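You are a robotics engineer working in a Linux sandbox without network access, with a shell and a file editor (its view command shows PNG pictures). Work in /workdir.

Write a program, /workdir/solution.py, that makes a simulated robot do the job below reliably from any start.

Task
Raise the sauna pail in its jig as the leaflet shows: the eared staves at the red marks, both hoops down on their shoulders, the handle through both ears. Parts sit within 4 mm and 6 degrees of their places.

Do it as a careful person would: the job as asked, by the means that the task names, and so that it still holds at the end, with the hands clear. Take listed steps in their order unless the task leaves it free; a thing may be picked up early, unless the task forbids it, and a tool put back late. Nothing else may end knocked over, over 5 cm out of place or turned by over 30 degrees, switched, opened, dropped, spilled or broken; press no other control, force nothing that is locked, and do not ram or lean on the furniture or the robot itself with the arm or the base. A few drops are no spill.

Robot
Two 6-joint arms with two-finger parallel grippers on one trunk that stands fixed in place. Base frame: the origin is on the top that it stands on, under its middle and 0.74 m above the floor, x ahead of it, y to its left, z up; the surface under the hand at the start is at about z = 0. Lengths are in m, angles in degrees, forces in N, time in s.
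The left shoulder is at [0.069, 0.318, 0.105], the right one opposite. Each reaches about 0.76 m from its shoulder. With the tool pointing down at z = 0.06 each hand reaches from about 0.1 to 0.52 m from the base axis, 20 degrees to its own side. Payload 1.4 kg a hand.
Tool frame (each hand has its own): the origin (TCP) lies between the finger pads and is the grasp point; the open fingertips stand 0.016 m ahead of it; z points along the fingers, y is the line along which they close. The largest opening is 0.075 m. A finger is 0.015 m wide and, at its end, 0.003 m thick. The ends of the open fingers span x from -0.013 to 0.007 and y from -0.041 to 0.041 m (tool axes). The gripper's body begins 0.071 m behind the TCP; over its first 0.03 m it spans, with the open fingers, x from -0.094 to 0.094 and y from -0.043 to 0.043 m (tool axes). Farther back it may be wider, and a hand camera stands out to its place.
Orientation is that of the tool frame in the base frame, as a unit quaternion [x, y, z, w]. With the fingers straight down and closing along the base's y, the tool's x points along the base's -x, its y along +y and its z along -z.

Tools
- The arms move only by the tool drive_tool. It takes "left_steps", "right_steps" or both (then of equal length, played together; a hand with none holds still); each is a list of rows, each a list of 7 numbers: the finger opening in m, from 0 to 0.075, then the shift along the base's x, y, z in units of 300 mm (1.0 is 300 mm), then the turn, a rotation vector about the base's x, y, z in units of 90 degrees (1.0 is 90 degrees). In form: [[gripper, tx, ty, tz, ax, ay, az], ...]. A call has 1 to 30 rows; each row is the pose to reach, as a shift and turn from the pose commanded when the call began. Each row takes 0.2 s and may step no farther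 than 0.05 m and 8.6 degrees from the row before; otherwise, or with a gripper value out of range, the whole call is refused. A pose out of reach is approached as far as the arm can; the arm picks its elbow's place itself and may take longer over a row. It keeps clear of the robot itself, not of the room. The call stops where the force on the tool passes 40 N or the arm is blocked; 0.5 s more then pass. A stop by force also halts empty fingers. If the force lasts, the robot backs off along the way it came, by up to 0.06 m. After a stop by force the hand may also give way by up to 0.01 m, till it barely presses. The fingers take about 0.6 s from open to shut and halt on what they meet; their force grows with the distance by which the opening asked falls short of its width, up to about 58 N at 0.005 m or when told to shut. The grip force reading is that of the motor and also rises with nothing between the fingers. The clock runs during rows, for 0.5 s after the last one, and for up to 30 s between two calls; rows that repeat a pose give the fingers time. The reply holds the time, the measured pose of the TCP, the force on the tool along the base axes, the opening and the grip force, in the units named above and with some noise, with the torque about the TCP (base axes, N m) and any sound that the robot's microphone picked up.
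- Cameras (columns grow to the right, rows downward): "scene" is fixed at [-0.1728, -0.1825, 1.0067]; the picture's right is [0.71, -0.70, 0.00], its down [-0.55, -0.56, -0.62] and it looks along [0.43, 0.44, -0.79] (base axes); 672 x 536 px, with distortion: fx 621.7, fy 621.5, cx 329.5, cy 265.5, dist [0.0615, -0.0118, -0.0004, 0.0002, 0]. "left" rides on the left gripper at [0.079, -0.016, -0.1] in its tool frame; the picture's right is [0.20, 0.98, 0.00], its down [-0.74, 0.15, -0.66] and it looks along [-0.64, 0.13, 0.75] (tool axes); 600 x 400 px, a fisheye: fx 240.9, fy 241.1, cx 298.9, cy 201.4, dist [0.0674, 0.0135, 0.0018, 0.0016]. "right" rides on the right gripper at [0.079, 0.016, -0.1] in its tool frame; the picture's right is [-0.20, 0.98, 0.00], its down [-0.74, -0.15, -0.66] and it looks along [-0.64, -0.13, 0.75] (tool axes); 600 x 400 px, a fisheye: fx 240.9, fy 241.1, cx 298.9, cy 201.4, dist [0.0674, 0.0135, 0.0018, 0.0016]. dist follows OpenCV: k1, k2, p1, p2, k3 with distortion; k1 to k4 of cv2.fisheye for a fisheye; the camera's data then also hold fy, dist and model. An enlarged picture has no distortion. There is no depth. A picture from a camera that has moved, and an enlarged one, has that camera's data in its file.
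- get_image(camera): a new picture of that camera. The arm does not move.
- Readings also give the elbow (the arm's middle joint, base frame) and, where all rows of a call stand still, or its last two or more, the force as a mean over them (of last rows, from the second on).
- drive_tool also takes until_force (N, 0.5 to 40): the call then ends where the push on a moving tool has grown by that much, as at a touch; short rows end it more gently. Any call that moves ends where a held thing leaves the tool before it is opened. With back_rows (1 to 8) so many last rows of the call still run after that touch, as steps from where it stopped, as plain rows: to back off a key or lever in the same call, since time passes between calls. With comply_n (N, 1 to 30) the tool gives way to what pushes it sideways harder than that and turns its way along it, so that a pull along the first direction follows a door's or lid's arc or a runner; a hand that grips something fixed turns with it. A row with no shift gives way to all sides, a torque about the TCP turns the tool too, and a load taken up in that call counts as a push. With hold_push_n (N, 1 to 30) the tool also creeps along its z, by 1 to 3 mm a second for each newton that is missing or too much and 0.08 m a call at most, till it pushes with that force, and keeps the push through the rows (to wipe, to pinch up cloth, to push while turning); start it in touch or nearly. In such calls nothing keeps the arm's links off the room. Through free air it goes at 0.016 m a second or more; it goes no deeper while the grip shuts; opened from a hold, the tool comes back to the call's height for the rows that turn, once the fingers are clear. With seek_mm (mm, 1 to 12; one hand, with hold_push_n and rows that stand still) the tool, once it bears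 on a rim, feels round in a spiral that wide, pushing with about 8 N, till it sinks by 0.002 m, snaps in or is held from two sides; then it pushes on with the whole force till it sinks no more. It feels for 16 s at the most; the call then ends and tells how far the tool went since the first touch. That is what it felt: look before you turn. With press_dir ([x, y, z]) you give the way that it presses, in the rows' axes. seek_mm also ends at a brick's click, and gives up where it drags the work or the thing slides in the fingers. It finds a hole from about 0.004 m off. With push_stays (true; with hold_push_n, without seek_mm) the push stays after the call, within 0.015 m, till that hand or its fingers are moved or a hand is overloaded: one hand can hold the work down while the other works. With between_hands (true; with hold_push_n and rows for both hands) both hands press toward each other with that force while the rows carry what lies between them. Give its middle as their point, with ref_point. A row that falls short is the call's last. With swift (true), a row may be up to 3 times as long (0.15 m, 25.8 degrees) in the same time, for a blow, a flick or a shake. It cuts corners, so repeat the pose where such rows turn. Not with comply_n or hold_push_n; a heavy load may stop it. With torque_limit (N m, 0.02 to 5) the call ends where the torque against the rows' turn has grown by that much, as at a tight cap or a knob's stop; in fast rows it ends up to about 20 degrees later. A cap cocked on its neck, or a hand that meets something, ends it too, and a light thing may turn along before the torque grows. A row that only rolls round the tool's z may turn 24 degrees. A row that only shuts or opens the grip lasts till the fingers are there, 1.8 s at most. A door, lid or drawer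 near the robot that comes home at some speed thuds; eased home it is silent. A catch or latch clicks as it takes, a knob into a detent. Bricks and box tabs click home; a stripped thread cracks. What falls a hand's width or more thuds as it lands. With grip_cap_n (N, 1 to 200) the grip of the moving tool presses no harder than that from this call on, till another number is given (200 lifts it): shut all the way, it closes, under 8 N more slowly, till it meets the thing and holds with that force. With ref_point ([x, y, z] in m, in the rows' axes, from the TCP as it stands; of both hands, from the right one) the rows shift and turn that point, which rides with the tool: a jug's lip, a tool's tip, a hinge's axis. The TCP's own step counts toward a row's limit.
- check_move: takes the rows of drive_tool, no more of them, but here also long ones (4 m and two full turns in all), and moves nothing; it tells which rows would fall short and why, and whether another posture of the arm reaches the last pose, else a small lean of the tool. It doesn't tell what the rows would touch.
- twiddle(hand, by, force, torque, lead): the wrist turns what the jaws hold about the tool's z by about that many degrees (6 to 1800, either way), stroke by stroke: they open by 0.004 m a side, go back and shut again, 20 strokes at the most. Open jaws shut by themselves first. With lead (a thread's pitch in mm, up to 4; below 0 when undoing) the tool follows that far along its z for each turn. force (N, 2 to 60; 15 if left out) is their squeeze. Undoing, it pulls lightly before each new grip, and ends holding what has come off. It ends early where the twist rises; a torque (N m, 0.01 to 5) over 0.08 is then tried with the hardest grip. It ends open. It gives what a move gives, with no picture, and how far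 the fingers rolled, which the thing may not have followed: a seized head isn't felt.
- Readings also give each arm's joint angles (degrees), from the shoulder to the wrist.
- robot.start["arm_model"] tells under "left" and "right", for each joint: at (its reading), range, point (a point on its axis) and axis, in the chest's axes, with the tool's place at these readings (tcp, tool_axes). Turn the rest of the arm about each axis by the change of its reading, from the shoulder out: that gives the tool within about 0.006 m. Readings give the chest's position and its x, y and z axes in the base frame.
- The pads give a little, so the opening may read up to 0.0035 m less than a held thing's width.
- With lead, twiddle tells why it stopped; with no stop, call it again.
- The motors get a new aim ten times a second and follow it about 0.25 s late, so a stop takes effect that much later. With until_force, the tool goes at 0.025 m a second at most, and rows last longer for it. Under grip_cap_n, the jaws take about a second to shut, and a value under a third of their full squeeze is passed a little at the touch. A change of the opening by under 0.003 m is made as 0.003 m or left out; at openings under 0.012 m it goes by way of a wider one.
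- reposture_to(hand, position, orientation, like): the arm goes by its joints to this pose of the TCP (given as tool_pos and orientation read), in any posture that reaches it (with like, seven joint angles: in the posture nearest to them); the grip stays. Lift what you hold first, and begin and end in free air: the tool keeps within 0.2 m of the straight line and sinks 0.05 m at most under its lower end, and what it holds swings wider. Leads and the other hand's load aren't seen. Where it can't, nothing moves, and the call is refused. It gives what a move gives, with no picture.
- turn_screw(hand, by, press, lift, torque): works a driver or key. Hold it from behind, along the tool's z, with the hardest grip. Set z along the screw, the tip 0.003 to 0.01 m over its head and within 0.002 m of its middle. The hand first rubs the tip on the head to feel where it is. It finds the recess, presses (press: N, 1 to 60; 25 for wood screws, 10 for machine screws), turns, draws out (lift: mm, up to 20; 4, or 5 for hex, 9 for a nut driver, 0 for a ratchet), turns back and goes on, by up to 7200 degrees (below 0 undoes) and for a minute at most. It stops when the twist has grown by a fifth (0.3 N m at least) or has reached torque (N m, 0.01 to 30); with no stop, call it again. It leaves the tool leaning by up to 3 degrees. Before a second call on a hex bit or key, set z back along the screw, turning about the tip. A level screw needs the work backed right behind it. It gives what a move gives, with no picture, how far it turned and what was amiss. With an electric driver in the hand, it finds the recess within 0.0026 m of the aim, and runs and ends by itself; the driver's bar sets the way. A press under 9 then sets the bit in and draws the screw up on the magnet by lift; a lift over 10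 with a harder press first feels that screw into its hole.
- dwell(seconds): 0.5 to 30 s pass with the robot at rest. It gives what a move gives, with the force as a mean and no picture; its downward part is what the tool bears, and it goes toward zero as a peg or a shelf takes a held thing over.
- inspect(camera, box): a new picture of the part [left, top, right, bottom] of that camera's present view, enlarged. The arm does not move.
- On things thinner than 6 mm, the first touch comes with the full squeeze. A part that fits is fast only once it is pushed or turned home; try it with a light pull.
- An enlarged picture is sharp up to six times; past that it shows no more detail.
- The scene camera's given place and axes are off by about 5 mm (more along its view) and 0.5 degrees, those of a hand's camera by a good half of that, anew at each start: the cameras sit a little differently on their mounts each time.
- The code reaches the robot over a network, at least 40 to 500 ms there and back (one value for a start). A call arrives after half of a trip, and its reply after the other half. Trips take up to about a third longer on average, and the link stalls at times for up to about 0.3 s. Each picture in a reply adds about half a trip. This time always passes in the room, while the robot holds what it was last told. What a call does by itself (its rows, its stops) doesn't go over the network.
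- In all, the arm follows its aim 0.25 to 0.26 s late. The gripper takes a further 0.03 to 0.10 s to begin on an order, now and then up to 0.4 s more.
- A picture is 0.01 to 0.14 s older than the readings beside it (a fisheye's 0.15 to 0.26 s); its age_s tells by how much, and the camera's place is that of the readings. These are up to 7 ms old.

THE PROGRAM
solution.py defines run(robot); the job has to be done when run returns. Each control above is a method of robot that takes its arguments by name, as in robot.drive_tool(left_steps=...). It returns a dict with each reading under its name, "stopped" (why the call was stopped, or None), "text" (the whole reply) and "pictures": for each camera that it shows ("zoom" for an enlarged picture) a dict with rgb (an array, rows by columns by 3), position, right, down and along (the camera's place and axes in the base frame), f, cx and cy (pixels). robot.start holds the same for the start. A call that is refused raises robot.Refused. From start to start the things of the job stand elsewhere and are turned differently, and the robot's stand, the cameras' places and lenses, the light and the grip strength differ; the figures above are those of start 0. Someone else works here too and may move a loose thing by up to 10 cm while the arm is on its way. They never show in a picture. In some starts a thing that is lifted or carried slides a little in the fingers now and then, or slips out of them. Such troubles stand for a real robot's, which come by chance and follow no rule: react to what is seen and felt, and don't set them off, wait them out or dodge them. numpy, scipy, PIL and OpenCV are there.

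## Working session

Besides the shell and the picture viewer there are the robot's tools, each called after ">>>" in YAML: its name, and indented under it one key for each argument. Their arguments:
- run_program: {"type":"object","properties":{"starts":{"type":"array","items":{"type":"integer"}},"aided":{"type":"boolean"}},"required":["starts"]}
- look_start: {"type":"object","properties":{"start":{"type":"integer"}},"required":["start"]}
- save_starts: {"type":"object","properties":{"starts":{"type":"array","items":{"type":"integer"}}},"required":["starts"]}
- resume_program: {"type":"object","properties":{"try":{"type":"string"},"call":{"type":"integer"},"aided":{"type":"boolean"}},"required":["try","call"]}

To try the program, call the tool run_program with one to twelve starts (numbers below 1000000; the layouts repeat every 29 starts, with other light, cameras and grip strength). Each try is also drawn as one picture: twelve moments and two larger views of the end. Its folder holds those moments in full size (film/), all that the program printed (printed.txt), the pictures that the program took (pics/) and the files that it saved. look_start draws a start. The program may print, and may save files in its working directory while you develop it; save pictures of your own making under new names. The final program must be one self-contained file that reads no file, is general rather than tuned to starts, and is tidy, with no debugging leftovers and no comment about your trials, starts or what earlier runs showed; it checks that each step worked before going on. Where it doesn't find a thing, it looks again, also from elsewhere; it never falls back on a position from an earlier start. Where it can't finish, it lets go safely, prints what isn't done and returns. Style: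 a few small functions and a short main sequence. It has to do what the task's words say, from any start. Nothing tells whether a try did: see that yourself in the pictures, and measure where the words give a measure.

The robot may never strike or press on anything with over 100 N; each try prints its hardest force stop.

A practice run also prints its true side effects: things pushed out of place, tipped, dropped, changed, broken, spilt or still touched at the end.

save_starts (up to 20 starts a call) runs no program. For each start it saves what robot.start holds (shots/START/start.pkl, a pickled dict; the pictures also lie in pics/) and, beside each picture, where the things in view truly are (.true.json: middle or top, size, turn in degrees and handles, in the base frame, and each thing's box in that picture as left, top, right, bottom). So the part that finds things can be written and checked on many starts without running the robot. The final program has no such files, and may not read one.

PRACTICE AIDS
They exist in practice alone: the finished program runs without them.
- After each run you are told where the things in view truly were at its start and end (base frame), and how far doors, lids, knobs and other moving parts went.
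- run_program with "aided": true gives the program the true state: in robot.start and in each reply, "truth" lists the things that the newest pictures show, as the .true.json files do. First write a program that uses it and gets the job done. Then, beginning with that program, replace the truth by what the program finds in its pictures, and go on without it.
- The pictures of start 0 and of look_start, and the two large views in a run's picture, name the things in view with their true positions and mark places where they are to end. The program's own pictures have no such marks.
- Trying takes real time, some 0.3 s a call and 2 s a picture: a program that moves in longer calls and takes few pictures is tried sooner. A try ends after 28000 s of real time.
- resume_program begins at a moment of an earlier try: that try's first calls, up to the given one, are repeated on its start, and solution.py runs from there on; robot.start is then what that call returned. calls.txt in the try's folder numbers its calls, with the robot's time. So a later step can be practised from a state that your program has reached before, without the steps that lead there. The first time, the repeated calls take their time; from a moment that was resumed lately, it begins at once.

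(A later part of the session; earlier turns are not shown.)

View /workdir/runs/050_start97/film.png

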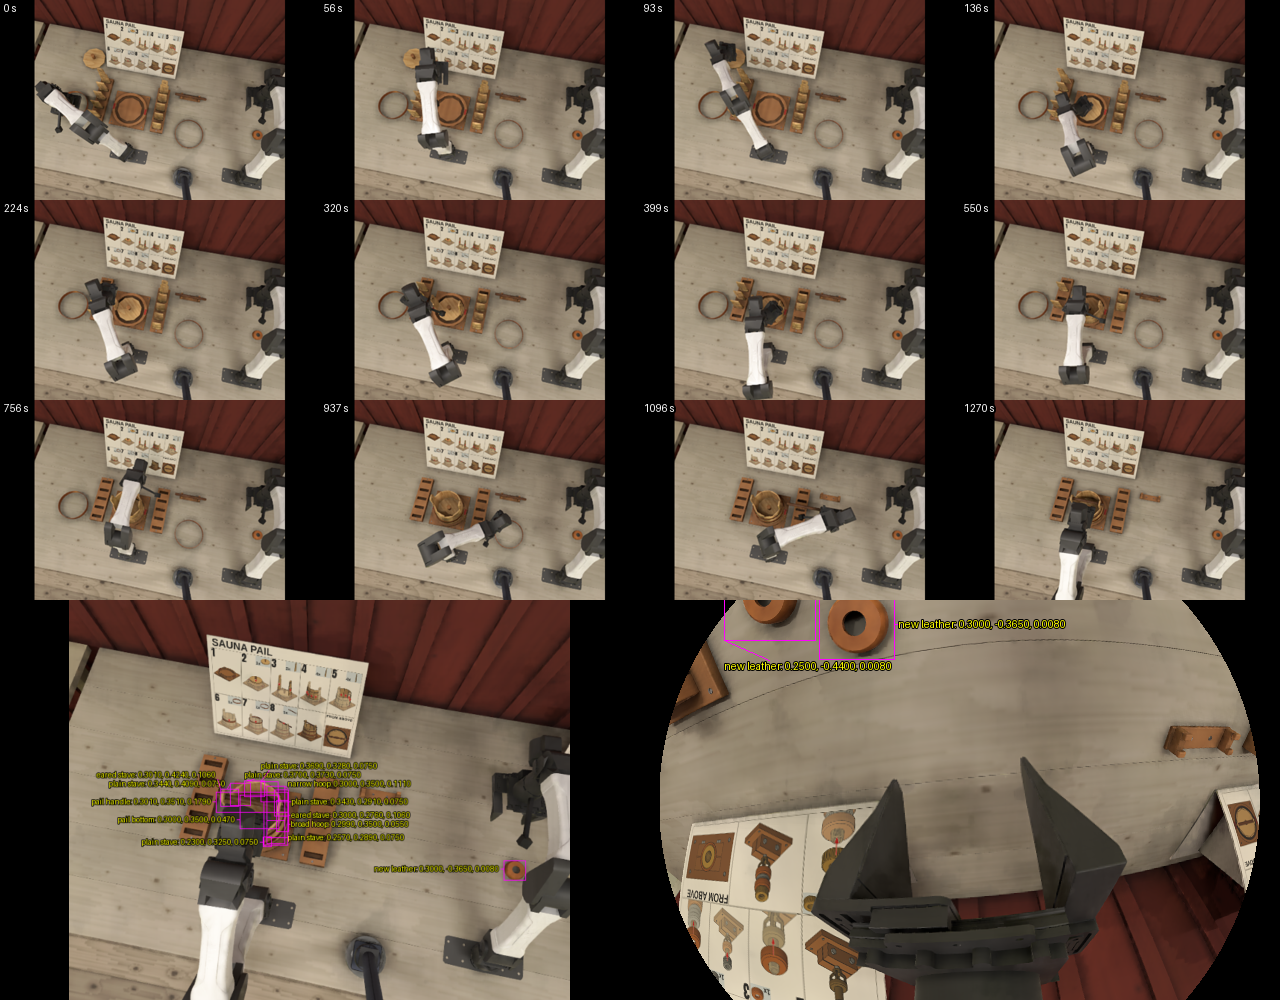

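>>> run_program:
  starts: [105,107,108,109,110,111]

```text
start 105: the simulator could not run this start; take another

start 107: the program ran to its end; ended at 1227 s after 752 calls; force stops 0; side effects: none; picture: runs/051_start107/film.png
truly, at the start (base frame, m): pail bottom middle [0.525, 0.664, 0.025], turned -75.0 degrees; plain stave middle [0.226, 0.52, 0.069], turned -90.0 degrees; plain stave middle [0.278, 0.52, 0.069], turned -90.0 degrees; plain stave middle [0.33, 0.52, 0.069], turned -90.0 degrees; plain stave middle [0.382, 0.52, 0.069], turned -90.0 degrees; eared stave middle [0.434, 0.52, 0.1], turned -90.0 degrees; plain stave middle [0.226, 0.18, 0.069], turned -90.0 degrees; plain stave middle [0.278, 0.18, 0.069], turned -90.0 degrees; plain stave middle [0.33, 0.18, 0.069], turned -90.0 degrees; plain stave middle [0.382, 0.18, 0.069], turned -90.0 degrees; eared stave middle [0.434, 0.18, 0.1], turned -90.0 degrees; broad hoop middle [0.226, 0.686, 0.011], turned -84.0 degrees; narrow hoop middle [0.289, -0.012, 0.007], turned -100.0 degrees; pail handle middle [0.44, 0.025, 0.027], turned -90.0 degrees; new leather middle [0.3, -0.365, 0.008], turned -90.0 degrees; new leather middle [0.25, -0.44, 0.008], turned -90.0 degrees
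truly, at the end (base frame, m): pail bottom middle [0.3, 0.35, 0.047], turned -126.0 degrees; plain stave middle [0.257, 0.409, 0.075], turned -144.0 degrees; plain stave middle [0.343, 0.409, 0.075], turned 144.0 degrees; plain stave middle [0.23, 0.373, 0.075], turned -109.0 degrees; plain stave middle [0.37, 0.373, 0.075], turned 109.0 degrees; eared stave middle [0.3, 0.425, 0.106], turned 180.0 degrees; plain stave middle [0.23, 0.327, 0.075], turned -72.0 degrees; plain stave middle [0.257, 0.29, 0.075], turned -36.0 degrees; plain stave middle [0.343, 0.291, 0.075], turned 36.0 degrees; plain stave middle [0.37, 0.328, 0.075], turned 72.0 degrees; eared stave middle [0.3, 0.276, 0.106], turned 0.0 degrees; broad hoop middle [0.3, 0.35, 0.055], turned -43.0 degrees; narrow hoop middle [0.3, 0.35, 0.111], turned -46.0 degrees; pail handle middle [0.3, 0.35, 0.179], turned -90.0 degrees; new leather middle [0.3, -0.365, 0.008], turned -90.0 degrees; new leather middle [0.25, -0.44, 0.008], turned -90.0 degrees
The pail is raised.

start 108: the program ran to its end; ended at 1196 s after 692 calls; force stops 0; side effects: none; picture: runs/051_start108/film.png
truly, at the start (base frame, m): pail bottom middle [0.43, 0.723, 0.025], turned -112.0 degrees; plain stave middle [0.226, 0.52, 0.069], turned -90.0 degrees; plain stave middle [0.278, 0.52, 0.069], turned -90.0 degrees; plain stave middle [0.33, 0.52, 0.069], turned -90.0 degrees; plain stave middle [0.382, 0.52, 0.069], turned -90.0 degrees; eared stave middle [0.434, 0.52, 0.1], turned -90.0 degrees; plain stave middle [0.226, 0.18, 0.069], turned -90.0 degrees; plain stave middle [0.278, 0.18, 0.069], turned -90.0 degrees; plain stave middle [0.33, 0.18, 0.069], turned -90.0 degrees; plain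 stave middle [0.382, 0.18, 0.069], turned -90.0 degrees; eared stave middle [0.434, 0.18, 0.1], turned -90.0 degrees; broad hoop middle [0.202, 0.695, 0.011], turned -97.0 degrees; narrow hoop middle [0.3, 0.0, 0.007], turned -93.0 degrees; pail handle middle [0.44, 0.025, 0.027], turned -90.0 degrees; new leather middle [0.3, -0.365, 0.008], turned -90.0 degrees; new leather middle [0.25, -0.44, 0.008], turned -90.0 degrees
truly, at the end (base frame, m): pail bottom middle [0.3, 0.35, 0.047], turned 162.0 degrees; plain stave middle [0.258, 0.41, 0.075], turned -144.0 degrees; plain stave middle [0.344, 0.409, 0.075], turned 144.0 degrees; plain stave middle [0.23, 0.373, 0.075], turned -108.0 degrees; plain stave middle [0.37, 0.372, 0.075], turned 108.0 degrees; eared stave middle [0.301, 0.424, 0.106], turned 180.0 degrees; plain stave middle [0.23, 0.327, 0.075], turned -73.0 degrees; plain stave middle [0.256, 0.291, 0.075], turned -36.0 degrees; plain stave middle [0.343, 0.291, 0.075], turned 36.0 degrees; plain stave middle [0.37, 0.327, 0.075], turned 72.0 degrees; eared stave middle [0.3, 0.276, 0.106], turned 0.0 degrees; broad hoop middle [0.3, 0.35, 0.055], turned -134.0 degrees; narrow hoop middle [0.3, 0.35, 0.111], turned -22.0 degrees; pail handle middle [0.3, 0.35, 0.179], turned -91.0 degrees; new leather middle [0.3, -0.365, 0.008], turned -90.0 degrees; new leather middle [0.25, -0.44, 0.008], turned -90.0 degrees
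The pail is raised.

start 109: the simulator could not run this start; take another

start 110: the program ran to its end; ended at 1182 s after 708 calls; force stops 0; side effects: none; picture: runs/051_start110/film.png
truly, at the start (base frame, m): pail bottom middle [0.481, 0.684, 0.025], turned -79.0 degrees; plain stave middle [0.226, 0.52, 0.069], turned -90.0 degrees; plain stave middle [0.278, 0.52, 0.069], turned -90.0 degrees; plain stave middle [0.33, 0.52, 0.069], turned -90.0 degrees; plain stave middle [0.382, 0.52, 0.069], turned -90.0 degrees; eared stave middle [0.434, 0.52, 0.1], turned -90.0 degrees; plain stave middle [0.226, 0.18, 0.069], turned -90.0 degrees; plain stave middle [0.278, 0.18, 0.069], turned -90.0 degrees; plain stave middle [0.33, 0.18, 0.069], turned -90.0 degrees; plain stave middle [0.382, 0.18, 0.069], turned -90.0 degrees; eared stave middle [0.434, 0.18, 0.1], turned -90.0 degrees; broad hoop middle [0.266, 0.684, 0.011], turned -102.0 degrees; narrow hoop middle [0.305, -0.015, 0.007], turned -97.0 degrees; pail handle middle [0.44, 0.025, 0.027], turned -90.0 degrees; new leather middle [0.3, -0.365, 0.008], turned -90.0 degrees; new leather middle [0.25, -0.44, 0.008], turned -90.0 degrees
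truly, at the end (base frame, m): pail bottom middle [0.3, 0.35, 0.047], turned -90.0 degrees; plain stave middle [0.258, 0.41, 0.075], turned -144.0 degrees; plain stave middle [0.344, 0.409, 0.075], turned 144.0 degrees; plain stave middle [0.23, 0.372, 0.075], turned -108.0 degrees; plain stave middle [0.37, 0.372, 0.075], turned 108.0 degrees; eared stave middle [0.301, 0.424, 0.106], turned 179.0 degrees; plain stave middle [0.231, 0.326, 0.075], turned -72.0 degrees; plain stave middle [0.257, 0.29, 0.075], turned -35.0 degrees; plain stave middle [0.343, 0.291, 0.075], turned 36.0 degrees; plain stave middle [0.37, 0.327, 0.075], turned 72.0 degrees; eared stave middle [0.301, 0.276, 0.106], turned 1.0 degrees; broad hoop middle [0.3, 0.35, 0.055], turned -107.0 degrees; narrow hoop middle [0.3, 0.35, 0.111], turned -27.0 degrees; pail handle middle [0.301, 0.349, 0.179], turned -90.0 degrees; new leather middle [0.3, -0.365, 0.008], turned -90.0 degrees; new leather middle [0.25, -0.44, 0.008], turned -90.0 degrees
Trouble: the bottom is not where it was
The pail is raised.

start 111: the program ran to its end; ended at 1240 s after 742 calls; force stops 0; side effects: none; picture: runs/051_start111/film.png
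truly, at the start (base frame, m): pail bottom middle [0.526, 0.674, 0.025], turned -87.0 degrees; plain stave middle [0.226, 0.52, 0.069], turned -90.0 degrees; plain stave middle [0.278, 0.52, 0.069], turned -90.0 degrees; plain stave middle [0.33, 0.52, 0.069], turned -90.0 degrees; plain stave middle [0.382, 0.52, 0.069], turned -90.0 degrees; eared stave middle [0.434, 0.52, 0.1], turned -90.0 degrees; plain stave middle [0.226, 0.18, 0.069], turned -90.0 degrees; plain stave middle [0.278, 0.18, 0.069], turned -90.0 degrees; plain stave middle [0.33, 0.18, 0.069], turned -90.0 degrees; plain stave middle [0.382, 0.18, 0.069], turned -90.0 degrees; eared stave middle [0.434, 0.18, 0.1], turned -90.0 degrees; broad hoop middle [0.282, 0.658, 0.011], turned -94.0 degrees; narrow hoop middle [0.275, -0.008, 0.007], turned -95.0 degrees; pail handle middle [0.44, 0.025, 0.027], turned -90.0 degrees; new leather middle [0.3, -0.365, 0.008], turned -90.0 degrees; new leather middle [0.25, -0.44, 0.008], turned -90.0 degrees
truly, at the end (base frame, m): pail bottom middle [0.3, 0.35, 0.047], turned -90.0 degrees; plain stave middle [0.258, 0.41, 0.075], turned -144.0 degrees; plain stave middle [0.344, 0.409, 0.075], turned 144.0 degrees; plain stave middle [0.231, 0.373, 0.075], turned -108.0 degrees; plain stave middle [0.37, 0.372, 0.075], turned 108.0 degrees; eared stave middle [0.301, 0.425, 0.106], turned 180.0 degrees; plain stave middle [0.231, 0.326, 0.075], turned -72.0 degrees; plain stave middle [0.257, 0.29, 0.075], turned -36.0 degrees; plain stave middle [0.344, 0.291, 0.075], turned 36.0 degrees; plain stave middle [0.37, 0.327, 0.075], turned 72.0 degrees; eared stave middle [0.301, 0.276, 0.106], turned 1.0 degrees; broad hoop middle [0.3, 0.35,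 0.055], turned -83.0 degrees; narrow hoop middle [0.3, 0.35, 0.111], turned -25.0 degrees; pail handle middle [0.301, 0.349, 0.179], turned -90.0 degrees; new leather middle [0.3, -0.365, 0.008], turned -90.0 degrees; new leather middle [0.25, -0.44, 0.008], turned -90.0 degrees
The pail is raised.
```

>>> run_program:
  starts: [106]
  aided: true

```text
start 106: the program ran to its end; ended at 1180 s after 785 calls; force stops 0; side effects: none; picture: runs/052_start106/film.png
truly, at the start (base frame, m): pail bottom middle [0.459, 0.709, 0.025], turned -79.0 degrees; plain stave middle [0.226, 0.52, 0.069], turned -90.0 degrees; plain stave middle [0.278, 0.52, 0.069], turned -90.0 degrees; plain stave middle [0.33, 0.52, 0.069], turned -90.0 degrees; plain stave middle [0.382, 0.52, 0.069], turned -90.0 degrees; eared stave middle [0.434, 0.52, 0.1], turned -90.0 degrees; plain stave middle [0.226, 0.18, 0.069], turned -90.0 degrees; plain stave middle [0.278, 0.18, 0.069], turned -90.0 degrees; plain stave middle [0.33, 0.18, 0.069], turned -90.0 degrees; plain stave middle [0.382, 0.18, 0.069], turned -90.0 degrees; eared stave middle [0.434, 0.18, 0.1], turned -90.0 degrees; broad hoop middle [0.199, 0.693, 0.011], turned -65.0 degrees; narrow hoop middle [0.175, 0.049, 0.007], turned -94.0 degrees; pail handle middle [0.44, 0.025, 0.027], turned -90.0 degrees; new leather middle [0.3, -0.365, 0.008], turned -90.0 degrees; new leather middle [0.25, -0.44, 0.008], turned -90.0 degrees
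truly, at the end (base frame, m): pail bottom middle [0.301, 0.35, 0.047], turned -162.0 degrees; plain stave middle [0.258, 0.41, 0.075], turned -144.0 degrees; plain stave middle [0.344, 0.409, 0.075], turned 144.0 degrees; plain stave middle [0.231, 0.374, 0.075], turned -108.0 degrees; plain stave middle [0.37, 0.372, 0.075], turned 108.0 degrees; eared stave middle [0.301, 0.424, 0.106], turned 180.0 degrees; plain stave middle [0.23, 0.327, 0.075], turned -72.0 degrees; plain stave middle [0.256, 0.291, 0.075], turned -36.0 degrees; plain stave middle [0.343, 0.291, 0.075], turned 36.0 degrees; plain stave middle [0.37, 0.327, 0.075], turned 72.0 degrees; eared stave middle [0.3, 0.276, 0.106], turned 0.0 degrees; broad hoop middle [0.3, 0.35, 0.055], turned -100.0 degrees; narrow hoop middle [0.3, 0.35, 0.111], turned 70.0 degrees; pail handle middle [0.301, 0.351, 0.179], turned -91.0 degrees; new leather middle [0.3, -0.365, 0.008], turned -90.0 degrees; new leather middle [0.25, -0.44, 0.008], turned -90.0 degrees
Trouble: the broad hoop is not where it was
Trouble: the arm was stopped: stopped in row 17 (left hand): the held thing left the tool; the commanded pose is now the measured one
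The pail is raised.
```

```bash
cd /workdir; cmp solution.py old/pail_050.py && echo unchanged; grep -n -i 'truth\|open(\|pickle\|trial\|debug\|start [0-9]' solution.py; grep -n 'print(' solution.py; cat runs/05[01]_*/printed.txt | sort | uniq -c; grep -l Trouble runs/05[01]_*/printed.txt
```

```text
unchanged
1246:            print("Trouble:", trouble)
1257:            print("Not done:", ", ".join(name for name, *_ in STEPS[done:]))
1259:    print("The pail is raised.")
     13 The pail is raised.
      1 Trouble: the bottom is not where it was
      2 Trouble: the broad hoop is not where it was
      1 Trouble: the broad hoop slipped out of the fingers
      1 Trouble: the narrow hoop is not where it was
runs/050_start104/printed.txt
runs/050_start98/printed.txt
runs/050_start99/printed.txt
runs/051_start110/printed.txt
```

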